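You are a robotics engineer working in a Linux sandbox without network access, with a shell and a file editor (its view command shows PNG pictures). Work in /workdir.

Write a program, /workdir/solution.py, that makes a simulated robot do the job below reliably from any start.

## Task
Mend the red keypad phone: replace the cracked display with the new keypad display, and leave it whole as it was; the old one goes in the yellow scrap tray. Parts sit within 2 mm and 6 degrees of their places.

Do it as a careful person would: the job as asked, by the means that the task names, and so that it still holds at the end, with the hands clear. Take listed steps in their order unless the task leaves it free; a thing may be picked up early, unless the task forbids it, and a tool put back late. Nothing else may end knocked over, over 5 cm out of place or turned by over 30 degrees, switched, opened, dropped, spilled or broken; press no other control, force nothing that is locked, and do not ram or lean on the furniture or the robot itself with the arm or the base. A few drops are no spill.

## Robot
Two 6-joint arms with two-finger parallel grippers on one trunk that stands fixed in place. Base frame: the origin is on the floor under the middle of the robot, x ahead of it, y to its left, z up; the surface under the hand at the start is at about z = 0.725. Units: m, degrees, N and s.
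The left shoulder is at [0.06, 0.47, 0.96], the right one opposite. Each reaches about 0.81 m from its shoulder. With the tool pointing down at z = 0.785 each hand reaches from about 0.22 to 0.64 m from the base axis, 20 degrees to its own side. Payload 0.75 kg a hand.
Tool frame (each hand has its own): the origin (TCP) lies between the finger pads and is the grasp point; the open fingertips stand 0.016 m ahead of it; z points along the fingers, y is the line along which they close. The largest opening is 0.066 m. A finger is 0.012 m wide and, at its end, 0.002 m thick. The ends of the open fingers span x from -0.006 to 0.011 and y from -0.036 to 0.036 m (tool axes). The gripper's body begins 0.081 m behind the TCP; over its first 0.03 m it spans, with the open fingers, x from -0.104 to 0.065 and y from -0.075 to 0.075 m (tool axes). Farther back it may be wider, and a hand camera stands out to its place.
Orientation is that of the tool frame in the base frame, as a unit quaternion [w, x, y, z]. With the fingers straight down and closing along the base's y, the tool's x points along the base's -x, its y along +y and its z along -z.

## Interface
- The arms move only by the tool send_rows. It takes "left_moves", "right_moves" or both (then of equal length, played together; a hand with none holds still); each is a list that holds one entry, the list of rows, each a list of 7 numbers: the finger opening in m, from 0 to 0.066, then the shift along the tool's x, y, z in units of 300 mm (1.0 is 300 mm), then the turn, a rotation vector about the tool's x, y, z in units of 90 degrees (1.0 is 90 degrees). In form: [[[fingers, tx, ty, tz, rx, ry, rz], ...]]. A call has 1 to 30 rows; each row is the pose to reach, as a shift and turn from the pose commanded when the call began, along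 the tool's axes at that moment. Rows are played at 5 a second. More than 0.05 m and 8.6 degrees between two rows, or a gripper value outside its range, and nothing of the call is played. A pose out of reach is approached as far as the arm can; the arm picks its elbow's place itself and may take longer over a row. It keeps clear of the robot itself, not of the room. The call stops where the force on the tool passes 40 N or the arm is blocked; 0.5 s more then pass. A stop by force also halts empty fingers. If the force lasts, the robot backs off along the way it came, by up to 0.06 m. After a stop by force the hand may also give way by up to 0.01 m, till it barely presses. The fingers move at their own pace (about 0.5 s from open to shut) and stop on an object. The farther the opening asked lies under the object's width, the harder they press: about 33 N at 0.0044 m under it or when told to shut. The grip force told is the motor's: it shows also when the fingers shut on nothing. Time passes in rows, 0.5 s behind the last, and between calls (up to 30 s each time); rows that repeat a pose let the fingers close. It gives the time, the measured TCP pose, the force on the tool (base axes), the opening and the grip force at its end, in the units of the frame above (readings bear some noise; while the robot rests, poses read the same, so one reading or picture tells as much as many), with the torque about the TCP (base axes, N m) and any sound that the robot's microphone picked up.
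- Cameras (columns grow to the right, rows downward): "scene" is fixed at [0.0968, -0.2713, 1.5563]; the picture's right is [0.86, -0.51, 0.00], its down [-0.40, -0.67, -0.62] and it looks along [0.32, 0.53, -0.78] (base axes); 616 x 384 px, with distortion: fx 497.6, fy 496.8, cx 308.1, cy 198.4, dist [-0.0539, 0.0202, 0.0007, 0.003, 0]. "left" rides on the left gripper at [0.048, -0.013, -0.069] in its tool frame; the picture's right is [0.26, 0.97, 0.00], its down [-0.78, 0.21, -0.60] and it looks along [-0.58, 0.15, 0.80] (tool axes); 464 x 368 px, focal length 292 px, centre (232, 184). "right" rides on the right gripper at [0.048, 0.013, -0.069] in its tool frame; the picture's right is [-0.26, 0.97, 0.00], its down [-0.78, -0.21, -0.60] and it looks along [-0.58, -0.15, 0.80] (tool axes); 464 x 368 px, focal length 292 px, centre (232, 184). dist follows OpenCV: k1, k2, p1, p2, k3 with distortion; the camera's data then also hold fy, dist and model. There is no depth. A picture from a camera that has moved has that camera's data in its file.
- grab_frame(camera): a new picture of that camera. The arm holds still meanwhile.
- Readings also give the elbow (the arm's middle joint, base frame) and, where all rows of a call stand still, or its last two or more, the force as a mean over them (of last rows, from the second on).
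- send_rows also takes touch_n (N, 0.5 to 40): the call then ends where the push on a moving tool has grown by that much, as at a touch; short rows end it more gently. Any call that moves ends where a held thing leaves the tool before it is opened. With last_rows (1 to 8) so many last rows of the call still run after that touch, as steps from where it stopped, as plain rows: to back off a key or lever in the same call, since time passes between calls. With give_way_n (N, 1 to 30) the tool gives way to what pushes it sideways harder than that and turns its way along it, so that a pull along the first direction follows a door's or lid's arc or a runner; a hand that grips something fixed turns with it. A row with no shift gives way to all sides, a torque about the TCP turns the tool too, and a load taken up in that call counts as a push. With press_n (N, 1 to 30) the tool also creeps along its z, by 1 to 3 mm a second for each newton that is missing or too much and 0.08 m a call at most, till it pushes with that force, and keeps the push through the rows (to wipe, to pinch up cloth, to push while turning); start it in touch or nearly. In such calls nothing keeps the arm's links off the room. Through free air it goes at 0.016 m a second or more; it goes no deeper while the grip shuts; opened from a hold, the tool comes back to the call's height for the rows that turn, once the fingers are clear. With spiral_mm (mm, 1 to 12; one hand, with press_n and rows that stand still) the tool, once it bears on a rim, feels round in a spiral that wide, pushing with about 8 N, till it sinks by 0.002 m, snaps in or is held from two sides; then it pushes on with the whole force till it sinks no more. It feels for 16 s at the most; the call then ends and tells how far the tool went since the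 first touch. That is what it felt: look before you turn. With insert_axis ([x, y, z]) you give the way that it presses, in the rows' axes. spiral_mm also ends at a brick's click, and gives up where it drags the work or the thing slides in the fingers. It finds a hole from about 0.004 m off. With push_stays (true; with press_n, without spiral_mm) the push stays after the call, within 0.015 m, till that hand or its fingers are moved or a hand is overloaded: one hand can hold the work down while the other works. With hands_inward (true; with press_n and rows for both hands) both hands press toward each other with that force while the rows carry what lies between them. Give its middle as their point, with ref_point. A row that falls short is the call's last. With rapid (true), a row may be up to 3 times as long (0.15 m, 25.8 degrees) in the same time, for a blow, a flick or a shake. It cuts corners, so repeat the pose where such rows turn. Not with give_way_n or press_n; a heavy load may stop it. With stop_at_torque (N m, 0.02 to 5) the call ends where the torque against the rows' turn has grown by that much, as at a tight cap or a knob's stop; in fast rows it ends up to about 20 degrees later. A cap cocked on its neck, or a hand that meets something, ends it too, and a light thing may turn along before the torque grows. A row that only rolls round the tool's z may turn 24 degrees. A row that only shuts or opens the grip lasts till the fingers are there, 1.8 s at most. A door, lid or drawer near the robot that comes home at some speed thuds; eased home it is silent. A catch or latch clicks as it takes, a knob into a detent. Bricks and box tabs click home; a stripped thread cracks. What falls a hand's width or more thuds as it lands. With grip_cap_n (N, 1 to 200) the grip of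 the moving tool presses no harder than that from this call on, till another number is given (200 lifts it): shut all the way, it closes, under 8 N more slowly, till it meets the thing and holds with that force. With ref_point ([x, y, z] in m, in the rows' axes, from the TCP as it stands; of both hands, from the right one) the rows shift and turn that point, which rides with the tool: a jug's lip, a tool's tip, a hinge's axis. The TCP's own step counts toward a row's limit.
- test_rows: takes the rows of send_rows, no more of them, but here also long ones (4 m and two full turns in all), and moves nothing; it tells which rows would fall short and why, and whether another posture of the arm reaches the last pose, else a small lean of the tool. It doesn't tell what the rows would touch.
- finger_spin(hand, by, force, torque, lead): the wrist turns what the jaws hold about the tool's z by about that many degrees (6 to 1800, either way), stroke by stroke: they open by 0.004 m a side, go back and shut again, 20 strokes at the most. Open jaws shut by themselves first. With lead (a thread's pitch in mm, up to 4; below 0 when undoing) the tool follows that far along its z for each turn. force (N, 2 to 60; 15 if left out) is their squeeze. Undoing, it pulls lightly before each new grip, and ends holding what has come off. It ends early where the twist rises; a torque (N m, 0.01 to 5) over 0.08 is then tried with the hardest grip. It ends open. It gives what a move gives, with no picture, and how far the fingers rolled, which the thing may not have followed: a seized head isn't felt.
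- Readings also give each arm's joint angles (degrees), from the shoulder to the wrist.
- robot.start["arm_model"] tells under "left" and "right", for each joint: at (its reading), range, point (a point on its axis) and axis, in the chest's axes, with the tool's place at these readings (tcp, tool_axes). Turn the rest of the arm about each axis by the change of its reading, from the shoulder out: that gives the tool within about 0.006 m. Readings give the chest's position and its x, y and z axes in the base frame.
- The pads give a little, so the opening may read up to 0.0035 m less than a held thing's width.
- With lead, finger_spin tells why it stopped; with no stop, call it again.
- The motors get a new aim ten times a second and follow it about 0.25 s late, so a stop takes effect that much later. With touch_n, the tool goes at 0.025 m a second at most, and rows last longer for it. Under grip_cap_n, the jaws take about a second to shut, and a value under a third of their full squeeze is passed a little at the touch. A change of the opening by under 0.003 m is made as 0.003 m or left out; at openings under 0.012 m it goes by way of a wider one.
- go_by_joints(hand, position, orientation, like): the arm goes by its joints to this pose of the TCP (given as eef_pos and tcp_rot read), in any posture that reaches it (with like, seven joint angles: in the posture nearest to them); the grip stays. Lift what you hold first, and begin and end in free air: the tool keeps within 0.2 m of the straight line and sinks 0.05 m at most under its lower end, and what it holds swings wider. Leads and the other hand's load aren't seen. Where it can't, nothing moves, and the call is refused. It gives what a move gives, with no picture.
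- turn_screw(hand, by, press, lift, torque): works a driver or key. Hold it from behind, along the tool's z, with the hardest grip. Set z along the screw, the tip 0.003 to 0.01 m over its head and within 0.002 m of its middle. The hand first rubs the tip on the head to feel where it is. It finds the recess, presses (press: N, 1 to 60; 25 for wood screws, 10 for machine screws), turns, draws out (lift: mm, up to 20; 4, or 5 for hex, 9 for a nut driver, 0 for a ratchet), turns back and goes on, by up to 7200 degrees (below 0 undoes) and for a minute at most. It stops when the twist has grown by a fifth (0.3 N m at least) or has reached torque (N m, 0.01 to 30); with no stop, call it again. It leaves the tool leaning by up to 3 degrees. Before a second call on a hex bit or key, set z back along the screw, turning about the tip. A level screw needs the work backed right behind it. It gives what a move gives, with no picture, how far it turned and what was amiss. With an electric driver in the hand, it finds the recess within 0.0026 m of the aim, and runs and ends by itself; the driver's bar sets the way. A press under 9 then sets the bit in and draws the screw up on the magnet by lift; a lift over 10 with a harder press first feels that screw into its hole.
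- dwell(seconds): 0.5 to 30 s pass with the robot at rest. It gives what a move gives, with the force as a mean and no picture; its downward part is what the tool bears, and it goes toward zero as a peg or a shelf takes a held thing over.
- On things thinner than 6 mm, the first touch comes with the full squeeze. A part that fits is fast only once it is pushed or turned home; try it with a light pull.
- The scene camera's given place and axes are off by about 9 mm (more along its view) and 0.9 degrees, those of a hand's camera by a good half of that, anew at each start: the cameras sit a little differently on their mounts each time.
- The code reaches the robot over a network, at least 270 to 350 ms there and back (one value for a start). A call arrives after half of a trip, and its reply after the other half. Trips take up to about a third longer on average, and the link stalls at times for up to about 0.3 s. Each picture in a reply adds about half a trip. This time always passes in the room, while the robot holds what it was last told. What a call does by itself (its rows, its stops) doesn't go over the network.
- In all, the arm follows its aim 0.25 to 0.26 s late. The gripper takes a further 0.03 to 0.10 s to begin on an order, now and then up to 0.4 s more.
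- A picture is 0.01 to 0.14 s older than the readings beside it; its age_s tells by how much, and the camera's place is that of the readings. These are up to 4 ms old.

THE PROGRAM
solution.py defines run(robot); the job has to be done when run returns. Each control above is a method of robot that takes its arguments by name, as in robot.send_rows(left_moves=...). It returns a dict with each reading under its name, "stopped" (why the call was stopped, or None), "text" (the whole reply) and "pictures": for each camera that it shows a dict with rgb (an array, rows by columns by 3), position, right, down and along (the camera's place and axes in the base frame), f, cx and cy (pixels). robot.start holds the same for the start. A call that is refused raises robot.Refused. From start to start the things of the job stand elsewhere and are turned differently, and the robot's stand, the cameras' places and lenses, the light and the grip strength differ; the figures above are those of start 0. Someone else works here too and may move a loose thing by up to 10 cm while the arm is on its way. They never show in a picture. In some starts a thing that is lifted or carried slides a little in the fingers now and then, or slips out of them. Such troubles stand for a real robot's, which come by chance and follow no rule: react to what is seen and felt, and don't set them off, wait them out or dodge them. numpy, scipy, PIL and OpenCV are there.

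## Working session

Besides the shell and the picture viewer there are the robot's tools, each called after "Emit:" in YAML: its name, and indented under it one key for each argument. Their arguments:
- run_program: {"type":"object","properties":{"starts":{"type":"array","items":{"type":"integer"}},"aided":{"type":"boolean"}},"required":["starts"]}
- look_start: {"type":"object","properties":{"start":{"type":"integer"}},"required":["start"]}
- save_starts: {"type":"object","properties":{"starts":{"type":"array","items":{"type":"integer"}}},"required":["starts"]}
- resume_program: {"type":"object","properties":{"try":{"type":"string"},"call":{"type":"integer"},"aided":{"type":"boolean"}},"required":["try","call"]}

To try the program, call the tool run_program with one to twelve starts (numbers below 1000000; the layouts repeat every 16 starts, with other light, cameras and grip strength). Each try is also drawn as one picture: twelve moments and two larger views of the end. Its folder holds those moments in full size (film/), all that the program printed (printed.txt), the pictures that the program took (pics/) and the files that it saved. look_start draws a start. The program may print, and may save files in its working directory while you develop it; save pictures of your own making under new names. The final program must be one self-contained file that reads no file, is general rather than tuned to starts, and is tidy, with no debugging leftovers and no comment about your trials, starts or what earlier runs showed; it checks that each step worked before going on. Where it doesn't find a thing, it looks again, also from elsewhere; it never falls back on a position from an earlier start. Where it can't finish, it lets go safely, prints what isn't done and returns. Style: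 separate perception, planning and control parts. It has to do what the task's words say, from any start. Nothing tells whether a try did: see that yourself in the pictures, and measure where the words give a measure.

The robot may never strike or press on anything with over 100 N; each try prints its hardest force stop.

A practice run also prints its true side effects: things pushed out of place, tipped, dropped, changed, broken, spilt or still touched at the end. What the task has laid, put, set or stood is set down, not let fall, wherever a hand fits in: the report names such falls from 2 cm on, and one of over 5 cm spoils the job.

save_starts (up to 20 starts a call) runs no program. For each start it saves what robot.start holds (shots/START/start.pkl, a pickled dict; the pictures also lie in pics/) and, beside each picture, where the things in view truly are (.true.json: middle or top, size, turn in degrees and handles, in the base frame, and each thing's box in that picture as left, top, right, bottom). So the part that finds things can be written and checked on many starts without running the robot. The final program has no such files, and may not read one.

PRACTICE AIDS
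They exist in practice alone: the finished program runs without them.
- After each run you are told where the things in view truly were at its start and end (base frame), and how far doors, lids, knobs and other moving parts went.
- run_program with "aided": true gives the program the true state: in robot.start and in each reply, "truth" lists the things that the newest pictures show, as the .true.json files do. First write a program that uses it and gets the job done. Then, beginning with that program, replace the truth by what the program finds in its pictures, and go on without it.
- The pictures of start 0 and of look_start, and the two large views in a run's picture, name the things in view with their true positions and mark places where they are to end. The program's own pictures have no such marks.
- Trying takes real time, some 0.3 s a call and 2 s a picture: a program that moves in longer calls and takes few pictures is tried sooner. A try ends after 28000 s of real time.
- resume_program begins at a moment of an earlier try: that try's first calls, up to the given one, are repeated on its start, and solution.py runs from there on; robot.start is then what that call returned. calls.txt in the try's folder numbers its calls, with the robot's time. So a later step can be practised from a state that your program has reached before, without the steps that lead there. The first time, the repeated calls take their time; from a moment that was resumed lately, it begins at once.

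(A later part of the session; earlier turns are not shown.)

Emit:
run_program:
  starts: [3]
  aided: true

```text
start 3: the program ran to its end; ended at 10 s after 6 calls; force stops 0; side effects: none; picture: runs/026_start3/film.png
truly, at the start (base frame, m): new keypad display middle [0.367, 0.075, 0.738], turned -90.0 degrees; grey keypad middle [0.342, 0.17, 0.763], turned -90.0 degrees; keypad phone body middle [0.37, 0.17, 0.753], turned -90.0 degrees; steel display bezel middle [0.391, 0.17, 0.76], turned -90.0 degrees; red front cover middle [0.37, 0.17, 0.76], turned -90.0 degrees; cracked display middle [0.391, 0.17, 0.758], turned -90.0 degrees; scrap top [0.345, -0.014, 0.733], turned -102.0 degrees; yellow scrap tray middle [0.345, -0.014, 0.74], turned -102.0 degrees; phone vice middle [0.37, 0.17, 0.742], turned -90.0 degrees; green repair mat middle [0.37, 0.17, 0.73], turned -90.0 degrees; spare battery middle [0.55, 0.265, 0.727], turned -84.0 degrees; charger switch middle [0.525, -0.15, 0.747], turned to -12.0 degrees (shut -12.0, open 12.0); red screwdriver middle [0.57, 0.013, 0.732], turned -86.0 degrees; stand rest middle [0.653, 0.592, 0.764], turned to 0.0 degrees (shut -15.0, open 30.0); battery charger middle [0.57, -0.12, 0.737], turned -90.0 degrees; spare battery middle [0.562, 0.18, 0.727], turned -93.0 degrees
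truly, at the end (base frame, m): new keypad display middle [0.367, 0.075, 0.738], turned -90.0 degrees; grey keypad middle [0.342, 0.17, 0.763], turned -90.0 degrees; keypad phone body middle [0.37, 0.17, 0.753], turned -90.0 degrees; steel display bezel middle [0.391, 0.17, 0.76], turned -90.0 degrees; red front cover middle [0.37, 0.17, 0.76], turned -90.0 degrees; cracked display middle [0.391, 0.17, 0.758], turned -90.0 degrees; scrap top [0.345, -0.014, 0.733], turned -102.0 degrees; phone vice middle [0.37, 0.17, 0.742], turned -90.0 degrees; green repair mat middle [0.37, 0.17, 0.73], turned -90.0 degrees; spare battery middle [0.562, 0.18, 0.727], turned -93.0 degrees; spare battery middle [0.55, 0.265, 0.727], turned -84.0 degrees; yellow scrap tray middle [0.345, -0.014, 0.74], turned -102.0 degrees; spare battery middle [0.574, 0.095, 0.727], turned -88.0 degrees; red screwdriver middle [0.57, 0.013, 0.732], turned -86.0 degrees; yellow cleaning sponge middle [0.665, 0.215, 0.733]; heat knob middle [0.563, -0.457, 0.761], turned to 0.0 degrees (shut 0.0, open 120.0)
truly, parts that move: charger switch turns from -12 (shut) to 12 (open) degrees: -12 at the start, -12 to -12 on the way, -12 at the end; stand rest turns from -15 (shut) to 30 (open) degrees: 0 at the start, 0 to 0 on the way, 0 at the end; heat knob turns from 0 (shut) to 120 (open) degrees: 0 at the start, 0 to 0 on the way, 0 at the end
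```

```bash
cd /workdir && d=$(ls -d runs/* | tail -1); echo $d; cut -c1-200 $d/log.txt | head -150
```

```text
runs/026_start3
   plan cost 11.8 left spare [199, 286, 199, 193] clear [46, 46, 46, 49]
USE left
   plan cost 6.0 left spare [211] clear [64]
Traceback (most recent call last):
  File "solution.py", line 1213, in run
    J.find_phone()
    ~~~~~~~~~~~~^^
  File "solution.py", line 1035, in find_phone
    self.use(self.plan.parking(COVER, COVER.seat)[0].hand)
    ~~~~~~~~^^^^^^^^^^^^^^^^^^^^^^^^^^^^^^^^^^^^^^^^^^^^^^
  File "solution.py", line 1049, in use
    hand.calibrate()
    ~~~~~~~~~~~~~~^^
  File "solution.py", line 786, in calibrate
    view = self.picture(bare=True)
  File "solution.py", line 778, in picture
    view = View(self.robot.grab_frame(camera=self.name)["pictures"][self.name]) if not DEV else dev_picture(self)  #DEV
                                                                                                ~~~~~~~~~~~^^^^^^
  File "solution.py", line 1188, in dev_picture
    v.d=dict(pictures={hand.name:p},truth=r.get('truth',[]),mount=hand.mount,opening=hand.arm.opening,tip=hand.tip(),grasp=hand.grasp,held=hand.held and hand.held.name,time=r['time_s'])
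                                                                                                                                                                             ~^^^^^^^^^^
KeyError: 'time_s'
```

```bash
cd /workdir; ls; ls src dev; wc -l src/*.py dev/*.py; cat dev/build.sh; cat dev/dbg.py dev/dbg2.py dev/m1.py
```

```text
__pycache__
dev
old
pics
runs
shots
solution.py
src
start0
tmp
dev:
base.py
build.sh
dbg.py
dbg2.py
e1.py
e10.py
e11.py
e12.py
e13.py
e14.py
e15.py
e16.py
e17.py
e18.py
e19.py
e2.py
e20.py
e21.py
e3.py
e4.py
e5.py
e6.py
e7.py
e8.py
e9.py
geo.py
kin.py
m1.py
mont.py
off.py
plot.py
rig.py
vis.py

src:
a_geom.py
b_parts.py
b_plan.py
b_see.py
c_arm.py
c_hand.py
d_job.py
  128 src/a_geom.py
   92 src/b_parts.py
  162 src/b_plan.py
  267 src/b_see.py
  100 src/c_arm.py
  247 src/c_hand.py
  156 src/d_job.py
   45 dev/base.py
   31 dev/dbg.py
   24 dev/dbg2.py
   23 dev/e1.py
    7 dev/e10.py
    9 dev/e11.py
   17 dev/e12.py
    8 dev/e13.py
   11 dev/e14.py
   23 dev/e15.py
   13 dev/e16.py
   15 dev/e17.py
   10 dev/e18.py
   13 dev/e19.py
   25 dev/e2.py
   17 dev/e20.py
   18 dev/e21.py
   10 dev/e3.py
   21 dev/e4.py
   19 dev/e5.py
   14 dev/e6.py
   10 dev/e7.py
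    6 dev/e8.py
   12 dev/e9.py
   33 dev/geo.py
   31 dev/kin.py
   11 dev/m1.py
   20 dev/mont.py
   24 dev/off.py
   19 dev/plot.py
  115 dev/rig.py
   54 dev/vis.py
 1860 total
#!/bin/sh
cd /workdir; cat src/a_geom.py src/b_see.py src/b_parts.py src/b_plan.py src/c_arm.py src/c_hand.py src/d_job.py dev/dbg.py dev/dbg2.py $1 > solution.py; python3 -m py_compile solution.py

import pickle, time, os
np.set_printoptions(precision=2, suppress=True, linewidth=170)
_LOG = open('log.txt','a')
def log(*a):
    print(*a, file=_LOG, flush=True)
def truth(r, name):
    for t in r.get('truth',[]):
        if t['name']==name: return t
def extra(r):
    return [l for l in r['text'].split('\n') if not l.startswith(('left_','right_','left joints','right joints','chest','time_s'))]
def overlay(view, fits=None, s=2):
    im=cv2.resize(view.rgb[:,:,::-1],None,fx=s,fy=s,interpolation=cv2.INTER_CUBIC)
    for edges,m,seen,found,miss in fits or view.fits[-1:]:
        for p,a,b,c in zip(view.project(apply(m,edges.points)),seen,found,miss):
            col=(255,0,0) if not a else (0,0,255) if not b else (0,255,255) if abs(c)>.9 else (255,0,255)
            cv2.circle(im,tuple(np.round((p*s+(s-1)/2)*8).astype(int).tolist()),8,col,-1,shift=3)
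    return im
import io, types
class _P(pickle.Pickler):
    def persistent_id(s,o):
        if type(o).__name__=='Robot': return 'ROBOT'
        for k in ('COVER','KEYS','BEZEL','OLD_DISPLAY','NEW_DISPLAY','TRAY'):
            if o is globals().get(k): return 'G:'+k
        if isinstance(o,(type,types.FunctionType)) and globals().get(o.__name__) is o and o.__module__ not in ('builtins',) and not o.__module__.startswith(('numpy','scipy')): return 'G:'+o.__name__
def freeze(o,path):
    with open(path,'wb') as f: _P(f).dump(o)
def thaw(path,robot=None):
    class U(pickle.Unpickler):
        def persistent_load(s,i): return robot if i=='ROBOT' else globals()[i[2:]]
    return U(open(path,'rb')).load()

DEV=True; _N=[0]
def dev_picture(hand):
    r=hand.robot.grab_frame(camera=hand.name); _N[0]+=1; p=r['pictures'][hand.name]; v=View(p); v.name='v%03d'%_N[0]; v.rgb=p['rgb']; v.fits=[]
    v.d=dict(pictures={hand.name:p},truth=r.get('truth',[]),mount=hand.mount,opening=hand.arm.opening,tip=hand.tip(),grasp=hand.grasp,held=hand.held and hand.held.name,time=r['time_s'])
    v.hand=hand
    return v
def dev_save(v):
    v.d['tip']=v.hand.tip(); pickle.dump(v.d,open(v.name+'.pkl','wb')); cv2.imwrite(v.name+'.jpg',overlay(v,v.fits or None) if v.fits else v.rgb[:,:,::-1])
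import threading
_BEAT=[time.time(),time.time()]
def _watch():
    while True:
        time.sleep(2)
        if time.time()-_BEAT[0]>150 or time.time()-_BEAT[1]>2400: log('WATCHDOG'); os._exit(3)
threading.Thread(target=_watch,daemon=True).start()
class Robot:
    """my own counting wrapper; leaves the real object untouched"""
    def __init__(s,real): s.real=real; s.calls=0; s.start=real.start; s.Refused=real.Refused
    def _do(s,f,k):
        s.calls+=1; r=f(**k); _BEAT[0]=time.time(); return r
    def send_rows(s,**k): return s._do(s.real.send_rows,k)
    def grab_frame(s,**k): return s._do(s.real.grab_frame,k)
    def go_by_joints(s,**k): return s._do(s.real.go_by_joints,k)
def run(robot):
    import traceback
    robot=Robot(robot)
    J=Repair(robot)
    try:
        J.find_phone()
        for k,(step,part) in enumerate(J.steps()):
            freeze((J,_N[0]),'s%d.state'%k); log('STEP',k,step.__name__,part.name,'call',robot.calls,'t',J.worker().arm.reply['time_s'])
            step(part)
        J.worker().retire()
    except Exception: log(traceback.format_exc())
```

```bash
cd /workdir; cat src/a_geom.py
```

```text
import functools
import itertools

import cv2
import numpy as np
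from scipy.spatial.transform import Rotation


# ---------------------------------------------------------------- geometry

def pose(rotation=None, position=(0.0, 0.0, 0.0)):
    m = np.eye(4)
    if rotation is not None:
        m[:3, :3] = rotation
    m[:3, 3] = position
    return m


def shift(x=0.0, y=0.0, z=0.0):
    return pose(None, (x, y, z))


def rotation_of(vector):
    return cv2.Rodrigues(np.array(vector, float))[0]


def vector_of(rotation):
    return Rotation.from_matrix(rotation).as_rotvec()


def turn(x=0.0, y=0.0, z=0.0):
    """A pure turn, given as a rotation vector in degrees."""
    return pose(rotation_of(np.radians([x, y, z])))


def inverse(m):
    return pose(m[:3, :3].T, -m[:3, :3].T @ m[:3, 3])


def to_pose(six):
    """Shift (mm) and rotation vector (degrees) as a pose."""
    return pose(rotation_of(np.radians(six[3:])), six[:3])


def to_six(m):
    return np.r_[m[:3, 3], np.degrees(vector_of(m[:3, :3]))]


def apply(m, points):
    return np.asarray(points, float) @ m[:3, :3].T + m[:3, 3]


def square_up(matrix):
    u, _, vt = np.linalg.svd(matrix)
    return u @ vt


def unit(v):
    return v / (np.linalg.norm(v, axis=-1, keepdims=True) + 1e-12)


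def heading(m):
    return np.degrees(np.arctan2(m[1, 0], m[0, 0]))


def slant(m):
    return np.degrees(np.arccos(np.clip(m[2, 2], -1, 1)))


def least_squares(residuals, x, rounds=6):
    x = np.array(x, float)
    for _ in range(rounds):
        r = residuals(x)
        jac = np.array([(residuals(x + 1e-4 * e) - r) / 1e-4 for e in np.eye(len(x))]).T
        step = np.linalg.lstsq(jac, -r, rcond=None)[0]
        x += step
        if np.abs(step).max() < 1e-3:
            break
    return x


TIP = shift(3.4, 0.0, 16.0)
FINGER_HALF, FINGER_THICK = 4.86, 2.25


class Kinematics:
    """Pose of the point between the fingertips for six joint angles (degrees), and back."""

    def __init__(self, start, hand):
        model = start["arm_model"][hand]
        self.moving = [i for i, axis in enumerate(model["axis"]) if np.linalg.norm(axis) > 0.5]
        chest = np.array(start["chest position"])
        self.rest = np.array(model["at"])[self.moving]
        self.range = np.array(model["range"])[self.moving]
        self.points = (np.array(model["point"])[self.moving] + chest) * 1000
        self.axes = unit(np.array(model["axis"])[self.moving])
        self.tip = pose(square_up(np.array(model["tool_axes"]).T), (model["tcp"] + chest) * 1000) @ TIP
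        self.shoulder = self.points[1]
        self.wrist = apply(inverse(self.tip), self.points[4])
        self.span = np.linalg.norm(self.points[2] - self.shoulder) + np.linalg.norm(self.points[4] - self.points[2])

    def solve_chain(self, joints):
        m, axes, points = np.eye(4), [], []
        for axis, point, angle in zip(self.axes, self.points, np.radians(joints - self.rest)):
            axes.append(m[:3, :3] @ axis)
            points.append(apply(m, point))
            r = rotation_of(axis * angle)
            m = m @ pose(r, point - r @ point)
        m = m @ self.tip
        axes = np.array(axes)
        return m, np.vstack([np.radians(np.cross(axes, m[:3, 3] - np.array(points))).T, axes.T])

    def forward(self, joints):
        return self.solve_chain(joints)[0]

    def joints_for(self, target, near):
        joints = np.array(near, float)
        for _ in range(60):
            m, jac = self.solve_chain(joints)
            miss = np.r_[target[:3, 3] - m[:3, 3], np.degrees(vector_of(target[:3, :3] @ m[:3, :3].T))]
            if np.abs(miss).max() < 1e-4:
                break
            step = np.linalg.solve(jac.T @ jac + 1e-4 * np.eye(6), jac.T @ miss)
            joints += step * min(1.0, 12.0 / np.abs(step).max())
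        return joints

    def spare_reach(self, target):
        return self.span - np.linalg.norm(apply(target, self.wrist) - self.shoulder)
```

```bash
cd /workdir; cat src/b_see.py
```

```text
# -------------------------------------------------------------- perception

BRIGHT = np.array([1.0, 1.0, 1.0]) / 3
RED = np.array([1.0, -0.5, -0.5])
GREEN = np.array([-0.5, 1.0, -0.5])
YELLOW = np.array([0.6, 0.2, -0.8])
BLUE_ON_GREEN = np.array([0.0, -1.0, 1.0])
STEEL_ON_BLUE = np.array([1.0, 0.0, -1.0])


class Edges:
    """Sample points of a thing's edges. Across each, toward the inside, the colour rises along `tint`."""

    def __init__(self, points, along, outward, tint):
        self.points = np.array(points, float)
        self.along, self.outward, self.tint = (
            np.array(np.broadcast_to(a, self.points.shape), float) for a in (along, outward, tint))

    def __add__(self, other):
        return Edges(*(np.vstack([a, b]) for a, b in zip(self.fields(), other.fields())))

    def fields(self):
        return self.points, self.along, self.outward, self.tint

    def where(self, keep):
        return Edges(*(a[keep] for a in self.fields()))

    def moved(self, m):
        r = m[:3, :3].T
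        return Edges(apply(m, self.points), self.along @ r, self.outward @ r, self.tint)

    def faces(self, eye):
        return ((eye - self.points) * self.outward).sum(1) > 0

    def silhouette(self, eye, bottom):
        """The outline of an upright prism with this top: walls that face the eye show their foot."""
        points = self.points.copy()
        points[self.faces(eye), 2] = bottom
        return Edges(points, self.along, self.outward, self.tint)

    def not_behind(self, eye, low, high):
        """The edges that a box from `low` to `high` leaves in sight."""
        a, b = ((np.array(corner) - self.points) / (eye - self.points + 1e-9) for corner in (low, high))
        return self.where(np.maximum(np.minimum(a, b).max(1), 0) > np.maximum(a, b).min(1))


def rectangle(x0, x1, half_width, z, tint, y=0.0, radius=1.5, spacing=1.3, sides=(0, 1, 2, 3)):
    """Edges of a level rectangle with round corners; its sides are numbered left, near, right, far."""
    corners = np.array([(x1 - radius, half_width - radius), (x0 + radius, half_width - radius),
                        (x0 + radius, radius - half_width), (x1 - radius, radius - half_width)]) + (0, y)
    points, angles = [], []
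    for k in sides:
        side = corners[(k + 1) % 4] - corners[k]
        arc = int(radius * np.pi / 2 / spacing) if radius > 2 else 0
        count = max(2, int(np.linalg.norm(side) / spacing))
        points += [corners[k]] * arc + [corners[k] + side * (i + 0.5) / count for i in range(count)]
        angles += [k + (i + 0.5) / arc for i in range(arc)] + [k + 1] * count
    angles = np.array(angles) * np.pi / 2
    outward = np.c_[np.cos(angles), np.sin(angles), np.zeros(len(angles))]
    return Edges(np.c_[points, np.full(len(points), z)] + radius * outward, np.cross((0, 0, 1), outward), outward, tint)


def block(x0, x1, half_width, z0, z1):
    return np.array([(x, y, z) for z in (z0, z1) for x in (x0, x1) for y in (-half_width, half_width)], float)


def finger_edges(opening):
    edges = None
    back = np.linspace(2, 34, 24)[:, None]
    for side in (-1, 1):
        y = side * (opening / 2 - 0.1)
        far, near = np.array([-0.357, side * 0.1, -1]), np.array([0.207, side * 0.427, -1])
        end = np.linspace(-3.4, 3.4, 10)[:, None] * (1, 0, 0) + (0, y, 0)
        finger = (Edges(end, (1, 0, 0), (0, 0, 1), -BRIGHT)
                  + Edges((-FINGER_HALF, y, 0) + back * far, far, (-1, 0, 0), -BRIGHT)
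                  + Edges((FINGER_HALF, y + side * FINGER_THICK, 0) + back * near, near, (1, 0, 0), -BRIGHT))
        edges = finger if edges is None else edges + finger
    return edges


def finger_corners(opening, side, length):
    """Corners of one finger from its end to `length` behind it."""
    return np.array([(x + slope * t, side * (opening / 2 + depth + flare * t), -t)
                     for t in (0, length) for x, slope in ((-FINGER_HALF, -0.36), (FINGER_HALF, 0.21))
                     for depth, flare in ((0, 0.1), (FINGER_THICK, 0.43))])


class Match:
    """A fitted pose (thing to camera), and how much of the thing's outline bears it out."""

    def __init__(self, found, seen, share, whole):
        self.pose, self.seen, self.share, self.whole = found, seen, share, whole

    def good(self):
        return self.seen >= 50 and self.share >= 0.6


class View:
    """One picture."""

    def __init__(self, picture):
        self.image = cv2.GaussianBlur(picture["rgb"].astype(np.float32), (0, 0), 0.7)
        self.focal = picture["f"]
        self.centre = np.array([picture["cx"], picture["cy"]]) - 0.5
        self.barrel = picture["dist"][0] if "dist" in picture else 0.0
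        self.camera = pose(square_up(np.array([picture["right"], picture["down"], picture["along"]]).T),
                           np.array(picture["position"]) * 1000)
        self.hidden = np.ones(self.image.shape[:2], np.uint8)
        self.hidden[3:-3, 3:-3] = 0

    def project(self, points):
        flat = points[..., :2] / np.maximum(points[..., 2:], 1.0)
        return flat * (1 + self.barrel * np.minimum((flat ** 2).sum(-1, keepdims=True), 1)) * self.focal + self.centre

    @staticmethod
    def sample(image, pixels, kind=cv2.INTER_LINEAR):
        grid = np.clip(pixels.reshape(len(pixels), -1, 2), -9, 9999).astype(np.float32)
        values = cv2.remap(image, grid, None, kind, borderMode=cv2.BORDER_REPLICATE)
        return values.reshape(pixels.shape[:-1] + image.shape[2:])

    def shadow_of(self, points, margin=3):
        mask = np.zeros_like(self.hidden)
        hull = cv2.convexHull(np.clip(self.project(points), -4000, 4000).round().astype(np.int32))
        cv2.fillConvexPoly(mask, hull, 1)
        return cv2.dilate(mask, np.ones((2 * margin + 1, 2 * margin + 1)))

    def hide_fingers(self, mount, opening):
        for side in (-1, 1):
            self.hidden |= self.shadow_of(apply(mount, finger_corners(opening, side, 55)))

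    def normals(self, edges):
        """Pixels of edges given in the camera's frame, and their outward normals in the picture."""
        pixels = self.project(edges.points)
        along = unit(self.project(edges.points + 0.1 * edges.along) - pixels)
        normals = along[:, ::-1] * (1, -1)
        outward = self.project(edges.points + 0.1 * edges.outward) - pixels
        return pixels, normals * np.where((normals * outward).sum(1) < 0, -1, 1)[:, None]

    def search(self, edges, reach, hidden, weakest=5.0):
        """For each edge point: where the picture's edge lies, if one is found within `reach` pixels."""
        pixels, normals = self.normals(edges)
        spots = np.arange(-reach - 1, reach + 1.01, 0.25)
        lines = pixels[:, None] + spots[:, None] * normals[:, None]
        profile = (self.sample(self.image, lines) * edges.tint[:, None]).sum(2)
        blocked = self.sample(hidden, lines[:, 4:-4], cv2.INTER_NEAREST) > 0
        spots, drop = spots[4:-4], np.where(blocked, 0, profile[:, :-8] - profile[:, 8:])
        best = (drop * (1 - 0.4 * (spots / reach) ** 2)).argmax(1)
        peak = drop[np.arange(len(drop)), best]
        weight = np.clip(drop - 0.7 * peak[:, None], 0, None) * (np.abs(spots - spots[best][:, None]) < 2)
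        offset = (weight * spots).sum(1) / (weight.sum(1) + 1e-9)
        middle = len(spots) // 2
        seen = ~blocked[:, max(middle - 6, 0):middle + 7].any(1)
        found = seen & (peak > weakest) & (best > 0) & (best < len(spots) - 1)
        return pixels + offset[:, None] * normals, normals, seen, found

    def fit(self, model, guess, sigma, reaches=(8, 5, 3, 3), hidden=None, start=None):
        """Fits the edges model(eye). `sigma` tells how far (mm, degrees, in the thing's axes) `guess` may be off."""
        hidden = self.hidden if hidden is None else self.hidden | hidden
        m = guess if start is None else start
        prior = np.diag(1 / np.array(sigma, float) ** 2)
        for reach in reaches:
            edges = model(inverse(m)[:3, 3])
            targets, normals, seen, found = self.search(edges.moved(m), reach, hidden)
            scale = max(0.45, reach / 6)
            for _ in range(5):
                points = apply(m, edges.points)
                miss = ((self.project(points) - targets) * normals).sum(1)
                depth = np.maximum(points[:, 2:], 1.0)
                slope = np.c_[normals, -(normals * points[:, :2] / depth).sum(1)] * self.focal / depth @ m[:3, :3]
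                jac = np.c_[slope, np.radians(np.cross(edges.points, slope))]
                weight = found / (1 + (miss / scale) ** 2) / (3 * scale) ** 2
                info = jac.T @ (jac * weight[:, None]) + prior
                m = m @ to_pose(-np.linalg.solve(info, jac.T @ (weight * miss) + prior @ to_six(inverse(guess) @ m)))
        good = int((found & (np.abs(miss) < 1.0)).sum())
        self.fits = getattr(self, "fits", []) + [(edges, m, seen, found, miss)]  #DEV
        self.spread = np.sqrt(np.diag(np.linalg.inv(info)))  #DEV
        return Match(m, good, good / max(seen.sum(), 1), good / len(seen))

    def scan(self, model, guess, spans, spacing, width=2.0):
        """The shift of `guess` (along the thing's axes) at which its edges stand out best, to about `width` pixels."""
        axes = [np.arange(-int(s / spacing), int(s / spacing) + 1) * spacing for s in spans]
        shifts = np.stack(np.meshgrid(*axes, indexing="ij"), -1).reshape(-1, 3)
        edges = model(inverse(guess)[:3, 3]).moved(guess)
        image = cv2.GaussianBlur(self.image, (0, 0), width * 0.7)
        step = width * self.normals(edges)[1]
        pixels = self.project(edges.points + (shifts @ guess[:3, :3].T)[:, None])
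        drop = ((self.sample(image, pixels - step) - self.sample(image, pixels + step)) * edges.tint).sum(2)
        scores = (np.tanh(drop / 25) * (self.sample(self.hidden, pixels, cv2.INTER_NEAREST) == 0)).mean(1)
        return guess @ shift(*shifts[scores.argmax()])

    def sweep(self, model, frame, span, cell, count=4):
        """Likely poses, with their scores, of a thing that lies turned any way within `span` of the origin of `frame`."""
        size, border = 2 * int(span / cell) + 1, int(100 / cell)
        axis = (np.arange(size + 2 * border) - size // 2 - border) * cell
        grid = np.stack(np.meshgrid(axis, axis, [0.0], indexing="ij"), -1)[:, :, 0]
        blurred = cv2.GaussianBlur(self.image, (0, 0), 0.5 * cell * self.focal / np.linalg.norm(frame[:3, 3]))
        blurred[self.hidden > 0] = np.nan

        @functools.lru_cache(None)
        def plan(z, tint):
            return self.sample(blurred, self.project(apply(frame, grid + (0, 0, z)))) @ np.float32(tint) / 20

        def beside(point, tint):
            i, j = np.round(point[:2] / cell).astype(int) + border
            return plan(2 * round(point[2] / 2), tuple(tint))[i:i + size, j:j + size]

        yaws = np.arange(0, 360, 6)
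        scores = np.zeros((len(yaws), size, size), np.float32)
        for score, yaw in zip(scores, yaws):
            edges = model(inverse(frame @ turn(z=yaw))[:3, 3]).moved(turn(z=yaw))
            edges = edges.where(np.linspace(0, len(edges.points) - 1, 70).astype(int))
            for point, out, tint in zip(edges.points, 1.2 * cell * edges.outward, edges.tint):
                drop = beside(point - out, tint) - beside(point + out, tint)
                score += np.where(np.isnan(drop), 0, np.clip(drop, -1, 1)) / 70
        likely = []
        for _ in range(count):
            k, i, j = np.unravel_index(scores.argmax(), scores.shape)
            likely.append((frame @ shift(axis[i + border], axis[j + border]) @ turn(z=yaws[k]), scores[k, i, j]))
            scores[np.arange(k - 5, k + 6) % len(yaws), max(i - 5, 0):i + 6, max(j - 5, 0):j + 6] = -1
        return likely

    def colours(self, points):
        """The colours at those of the points (camera frame) that are in sight."""
        pixels = self.project(points)
        return self.sample(self.image, pixels)[self.sample(self.hidden, pixels, cv2.INTER_NEAREST) == 0]


def find_mount(view, nominal, opening):
    """Pose of the fingertips in the camera's frame, from the fingers' own outline."""
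    edges = finger_edges(opening)
    start = view.scan(lambda eye: edges, nominal, (14, 12, 16), 1.5, 3.0)
    return view.fit(lambda eye: edges, nominal, (6, 6, 8, 0.4, 0.4, 0.4), (10, 6, 4, 3, 3), start=start)


class Bearings:
    """Where the fingertips truly are on the bench (origin: on the mat under the phone's middle).

    The joints read wrong by nearly constant angles. These and the bench's place are fitted
    to all sightings of the vice; what the last sighting leaves over is carried along.
    """

    def __init__(self, kin, bench):
        self.kin, self.first = kin, bench
        self.values = np.zeros(12)
        self.bench = bench
        self.sightings = []

    def add(self, joints, tip):
        self.sightings = [s for s in self.sightings if np.abs(s[0] - joints).max() > 3][-14:] + [(joints, tip)]
        loose = np.array([1.2, 1.0, 1.0, 1.0, 3.0, 3.0, 20, 20, 6, 0.4, 0.4, 4])

        def residuals(x):
            into = inverse(self.first @ to_pose(x[6:]))
            misses = [to_six(inverse(t) @ into @ self.kin.forward(q + x[:6])) / (0.8, 0.8, 0.8, 0.2, 0.2, 0.2)
                      for q, t in self.sightings]
            return np.r_[np.concatenate(misses), x / loose]

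        self.values = least_squares(residuals, self.values, 3)
        self.bench = self.kin.forward(joints + self.values[:6]) @ inverse(tip)

    def tip(self, joints):
        return inverse(self.bench) @ self.kin.forward(joints + self.values[:6])

    def joints_for(self, tip, near):
        return self.kin.joints_for(self.bench @ tip, near + self.values[:6]) - self.values[:6]
```

```bash
cd /workdir; cat src/b_parts.py src/b_plan.py
```

```text
# The shapes of the things, in mm. Those of the phone's parts are given as they sit on the bench.

VICE = rectangle(-79.88, 79.88, 41.87, 11.45, BLUE_ON_GREEN, radius=6.3, spacing=2.0)
JAWS = rectangle(-68.4, 68.4, 17.0, 23.35, STEEL_ON_BLUE, radius=1.0)
BODY = rectangle(-55.55, 55.55, 23.85, 27.05, GREEN, radius=7.0, spacing=2.0)


def bench_edges(eye, closed=False):
    """The vice with the phone's body in it; a cover on the phone hides the body."""
    vice = VICE.silhouette(eye, 0.0).not_behind(eye, (-58, -26, 19), (58, 26, 36))
    jaws = JAWS.where((np.abs(JAWS.points[:, 0]) > 58) & ~JAWS.faces(eye))
    edges = (vice.not_behind(eye, (-70, -19, 12), (70, 19, 25))
             + jaws.not_behind(eye, (-56.5, -25, 19), (56.5, 25, 36 if closed else 29)))
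    if closed:
        return edges
    body = BODY.where(np.abs(BODY.points[:, 1]) > 18).silhouette(eye, 20.0)
    return edges + body.not_behind(eye, (-52, -21, 28), (50, 21, 34))


class Thing:
    """A loose thing: an upright outline with marks on top. Its own frame lies under its middle."""

    def __init__(self, name, middle, bottom, size, outline, marks):
        self.name, self.size = name, np.array(size, float)
        self.seat = shift(middle, 0.0, bottom)
        self.outline, self.marks = outline.moved(inverse(self.seat)), marks.moved(inverse(self.seat))
        self.corners = block(-size[0] / 2, size[0] / 2, size[1] / 2, 0.0, size[2])

    def edges(self, eye):
        return self.outline.silhouette(eye, 0.0) + self.marks


class Part(Thing):
    """A part of the phone.

    The fingers' lowest corner grips it `foot` above its underside. It goes into a pocket (`slide` 1)
    or over a step (-1) that is `depth` high. One that snaps home is pressed at `rails` to either side.
    """

    def __init__(self, *shape, foot, slide, depth, tilt, rails=None):
        super().__init__(*shape)
        self.foot, self.slide, self.depth, self.tilt, self.rails = foot, slide, depth, tilt, rails


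def display(name):
    marks = (rectangle(4.6, 44.65, 15.87, 31.75, BRIGHT)
             + rectangle(-4.1, 0.5, 7.0, 28.8, RED, radius=0.8, spacing=0.8, sides=(0, 1, 2)))
    outline = rectangle(0.9, 47.1, 18.1, 31.6, RED, spacing=2.0)
    return Part(name, 24.0, 26.9, (46, 36, 4.9), outline.where(off_tab(outline, 8)), marks,
                foot=1.9, slide=1, depth=1.45, tilt=3.0)


def bezel():
    marks = (rectangle(4.36, 44.9, 15.9, 32.2, -RED)
             + rectangle(-6.9, -2.0, 10.1, 29.6, RED, radius=0.8, spacing=0.8, sides=(0, 1, 2)))
    outline = rectangle(-1.75, 49.85, 20.8, 32.7, RED)
    return Part("bezel", 24.0, 29.0, (51.6, 41.6, 3.7), outline.where(off_tab(outline, 11)), marks,
                foot=0.7, slide=-1, depth=2.8, tilt=3.0, rails=18.4)


def keys():
    marks = (rectangle(-19.75, -9.17, 5.05, 36.0, RED, y=-10.7) + rectangle(-19.75, -9.17, 5.05, 35.9, GREEN, y=10.7)
             + rectangle(-46.3, -22.0, 15.7, 36.1, BRIGHT, sides=(0, 1, 2)))
    outline = rectangle(-50.6, -6.0, 19.0, 33.0, RED, sides=(0, 1, 2))
    return Part("keypad with the key board", -29.5, 26.9, (43, 38, 9.1), outline, marks,
                foot=1.8, slide=1, depth=1.45, tilt=3.0)


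def cover():
    marks = (rectangle(3.7, 45.1, 16.4, 35.2, -RED, radius=2.0, spacing=1.8)
             + rectangle(-47.3, -7.6, 16.9, 35.2, -RED, radius=2.0, spacing=1.8))
    outline = rectangle(-55.8, 55.8, 23.9, 35.2, RED, radius=7.2, spacing=1.8)
    return Part("cover", 0.0, 27.0, (111.8, 48, 8.2), outline, marks,
                foot=2.0, slide=-1, depth=1.35, tilt=2.0, rails=20.3)


def off_tab(outline, half_width):
    """Which points of an outline lie clear of a tab at its near end."""
    return (outline.outward[:, 0] > -0.5) | (np.abs(outline.points[:, 1]) > half_width)


COVER, KEYS, BEZEL = cover(), keys(), bezel()
OLD_DISPLAY, NEW_DISPLAY = display("cracked display"), display("new display")
TRAY_RIM = rectangle(-55, 55, 42.5, 22.0, YELLOW, radius=8.0, spacing=2.5)
TRAY = Thing("scrap tray", 0.0, 0.0, (110, 85, 22), TRAY_RIM, TRAY_RIM.where(slice(0)))


def phone_edges(eye):
    """The closed phone in its vice."""
    return bench_edges(eye, closed=True) + COVER.edges(eye - COVER.seat[:3, 3]).moved(COVER.seat)


# ---------------------------------------------------------------- planning

class Trouble(Exception):
    """A step did not work out."""


MAT = np.array([(-108.0, -228.0), (108.0, 228.0)])
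FIXTURES = [np.array([(-80, -42), (80, 42)]), np.array([(-18, -112), (18, -78)])] + [
    np.array([(x - 15, y - 13), (x + 15, y + 13)]) for x in (-50, 50) for y in (100, 185)]
TRAY_INSIDE, TRAY_FLOOR = np.array([52.0, 39.5]), 4.0
GRIPPER_HEEL = np.array([(-107.4, y, -97.0) for y in (-75, 75)])
STAND_FRONT, STAND_TOP = 210.0, 836.0
WORKING_POSTURE = np.array([45.0, 20.0, 80.0, -20.0, 50.0, -130.0])
LEANS = range(-12, 36, 3)


def hand_pose(lean, yaw=0.0):
    """Fingers down and leaning ahead, with the camera on the far side."""
    return turn(z=yaw) @ turn(y=-lean) @ turn(x=180)


def level(m):
    return pose(None, m[:3, 3]) @ turn(z=heading(m))


def in_phone(where):
    return abs(where[0, 3]) < 60 and abs(where[1, 3]) < 30 and where[2, 3] > 20


def in_tray(where, tray):
    return (np.abs((inverse(tray) @ where)[:2, 3]) < TRAY_INSIDE - 12).all()


def box_round(points, margin=0.0):
    return np.array([points[:, :2].min(0) - margin, points[:, :2].max(0) + margin])


def overlap(a, b):
    return (a[0] < b[1]).all() and (b[0] < a[1]).all()


def room_for(thing, where):
    """Boxes on the mat that a thing needs: for itself with its tab, and for the fingers that grip it."""
    length, width = thing.size[:2] / 2
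    return (box_round(apply(where, block(-length - 3, length + 3, width + 3, 0, 0))),
            box_round(apply(where, block(-18, 12, width + 12, 0, 0))))


def stand_clearance(tip):
    heel = apply(tip, GRIPPER_HEEL)
    return np.maximum(heel[:, 0] - STAND_FRONT, heel[:, 2] - STAND_TOP).min()


class Grip:
    """How a hand holds a part: `tip` is the pose of the fingertips in the part's frame."""

    def __init__(self, hand, part, lean, yaw):
        self.hand, self.lean = hand, lean
        self.tip = shift(z=part.foot + FINGER_HALF * abs(np.sin(np.radians(lean)))) @ hand_pose(lean, yaw)


class Planner:
    """Chooses hands, grips and places. All poses are in the bench's frame."""

    def __init__(self, hands, places):
        self.hands, self.places = hands, places

    @staticmethod
    def strain(hand, tip):
        """A cost that grows as a pose nears the end of the arm's reach or the robot's own stand."""
        tip = hand.bearings.bench @ tip
        spare, clear = hand.arm.kin.spare_reach(tip), stand_clearance(tip)
        if spare < 8 or clear < 0 or tip[0, 0] < 0:
            return np.inf
        return max(0, 45 - spare) ** 2 / 60 + max(0, 20 - clear) ** 2 / 40

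    @staticmethod
    def reaches(hand, tip):
        kin = hand.arm.kin
        joints = hand.bearings.joints_for(tip, WORKING_POSTURE)
        arrives = np.abs(to_six(inverse(tip) @ hand.bearings.tip(joints))).max() < 0.1
        within = (joints > kin.range[:, 0] + 4).all() and (joints < kin.range[:, 1] - 4).all()
        return arrives and within and stand_clearance(kin.forward(joints)) > 4

    def cheapest(self, options):
        """Of options (cost, hand, fingertip poses, result), the result of the cheapest that can be done."""
        ranked = [(cost + (0 if hand.at_work else 6) + max(self.strain(hand, tip) for tip in tips), hand, tips, result)
                  for cost, hand, tips, result in options]
        for cost, hand, tips, result in sorted(ranked, key=lambda option: option[0])[:60]:
            if cost < np.inf and all(self.reaches(hand, tip) for tip in tips):
                log('   plan cost %.1f' % cost, hand.name, 'spare', [int(hand.arm.kin.spare_reach(hand.bearings.bench @ t)) for t in tips], 'clear', [int(stand_clearance(hand.bearings.bench @ t)) for t in tips])  #DEV
                return result
        return None

    def grips(self, part, where):
        """The grips, with their costs, in which a part can be taken from where it is."""
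        for hand, lean, yaw in itertools.product(self.hands, LEANS, (0, 180)):
            grip = Grip(hand, part, lean, yaw)
            if self.strain(hand, where @ grip.tip) < np.inf:
                yield (lean - 10) ** 2 / 25, grip

    def free_spots(self, part):
        """Free places on the mat, with their costs."""
        rooms = [room_for(thing, where) for thing, where in self.places.items()
                 if thing is not part and not in_phone(where)]
        solid = FIXTURES + [body for body, _ in rooms]
        for x, y in itertools.product(range(-80, 81, 10), range(-207, 208, 5)):
            body, fingers = room_for(part, shift(x, y))
            if ((body[0] >= MAT[0]).all() and (body[1] <= MAT[1]).all()
                    and not any(overlap(body, box) or overlap(fingers, box) for box in solid)
                    and not any(overlap(body, box) for _, box in rooms)):
                yield np.hypot(x, y) / 25 + (6 if y < 0 else 0), shift(x, y)

    @staticmethod
    def at_seat(part, tip):
        return [part.seat @ tip, part.seat @ turn(y=part.tilt) @ tip]

    def parking(self, part, where):
        """A grip, and a spot on the mat from which the part can later be fitted."""
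        spots = list(self.free_spots(part))
        if not in_phone(where):
            spots = [(cost, spot) for cost, spot in spots[::3] if self.fitting(part, spot)]
        back = in_phone(where) and part is not OLD_DISPLAY
        return self.cheapest(
            (cost + far, grip.hand, [where @ grip.tip, spot @ grip.tip] + back * self.at_seat(part, grip.tip), (grip, spot))
            for cost, grip in self.grips(part, where) for far, spot in spots)

    def spot_for_held(self, part, hand):
        return self.cheapest((far, hand, [spot @ inverse(hand.grasp)], spot) for far, spot in self.free_spots(part))

    def fitting(self, part, where):
        """A grip in which a part can be both taken and fitted."""
        return self.cheapest((cost, grip.hand, [where @ grip.tip] + self.at_seat(part, grip.tip), grip)
                             for cost, grip in self.grips(part, where))

    def tray_poses(self, part, tip):
        """Poses, with their costs, in which a part held so stands on the tray's floor with the fingers clear of its rim."""
        tray = self.places[TRAY]
        fingers = np.vstack([apply(tip, finger_corners(part.size[1] + 6, side, 20)) for side in (-1, 1)])
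        for yaw, pitch in itertools.product(range(-180, 180, 12), (0, 8, 16)):
            turned = turn(z=yaw) @ turn(y=-pitch * np.sign(tip[0, 0]))
            low, high = box_round(apply(turned, np.vstack([part.corners, fingers])))
            margin = (TRAY_INSIDE - (high - low) / 2).min()
            lift = TRAY_FLOOR - apply(turned, part.corners)[:, 2].min()
            yield pitch / 2 + max(0, 8 - margin), tray @ shift(*(-(low + high) / 2), lift) @ turned

    def scrapping(self, part, where):
        """A grip in which a part can be both taken and laid in the tray."""
        return self.cheapest((cost + more, grip.hand, [where @ grip.tip, place @ grip.tip], grip)
                             for cost, grip in self.grips(part, where) for more, place in self.tray_poses(part, grip.tip))

    def place_in_tray(self, part, hand):
        tip = inverse(hand.grasp)
        return self.cheapest((cost, hand, [place @ tip], place) for cost, place in self.tray_poses(part, tip))

    def viewpoint(self, hand, point, distance):
        """A pose from which the hand's camera sees a point ahead of the fingers."""
        poses = (((lean - 20) ** 2 / 60 + abs(yaw) / 8, shift(*point) @ hand_pose(lean, yaw) @ shift(0.47 * distance - 5, 0, -distance))
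                 for lean in range(5, 61, 5) for yaw in range(-60, 61, 15))
        return self.cheapest((cost, hand, [tip], tip) for cost, tip in poses)
```

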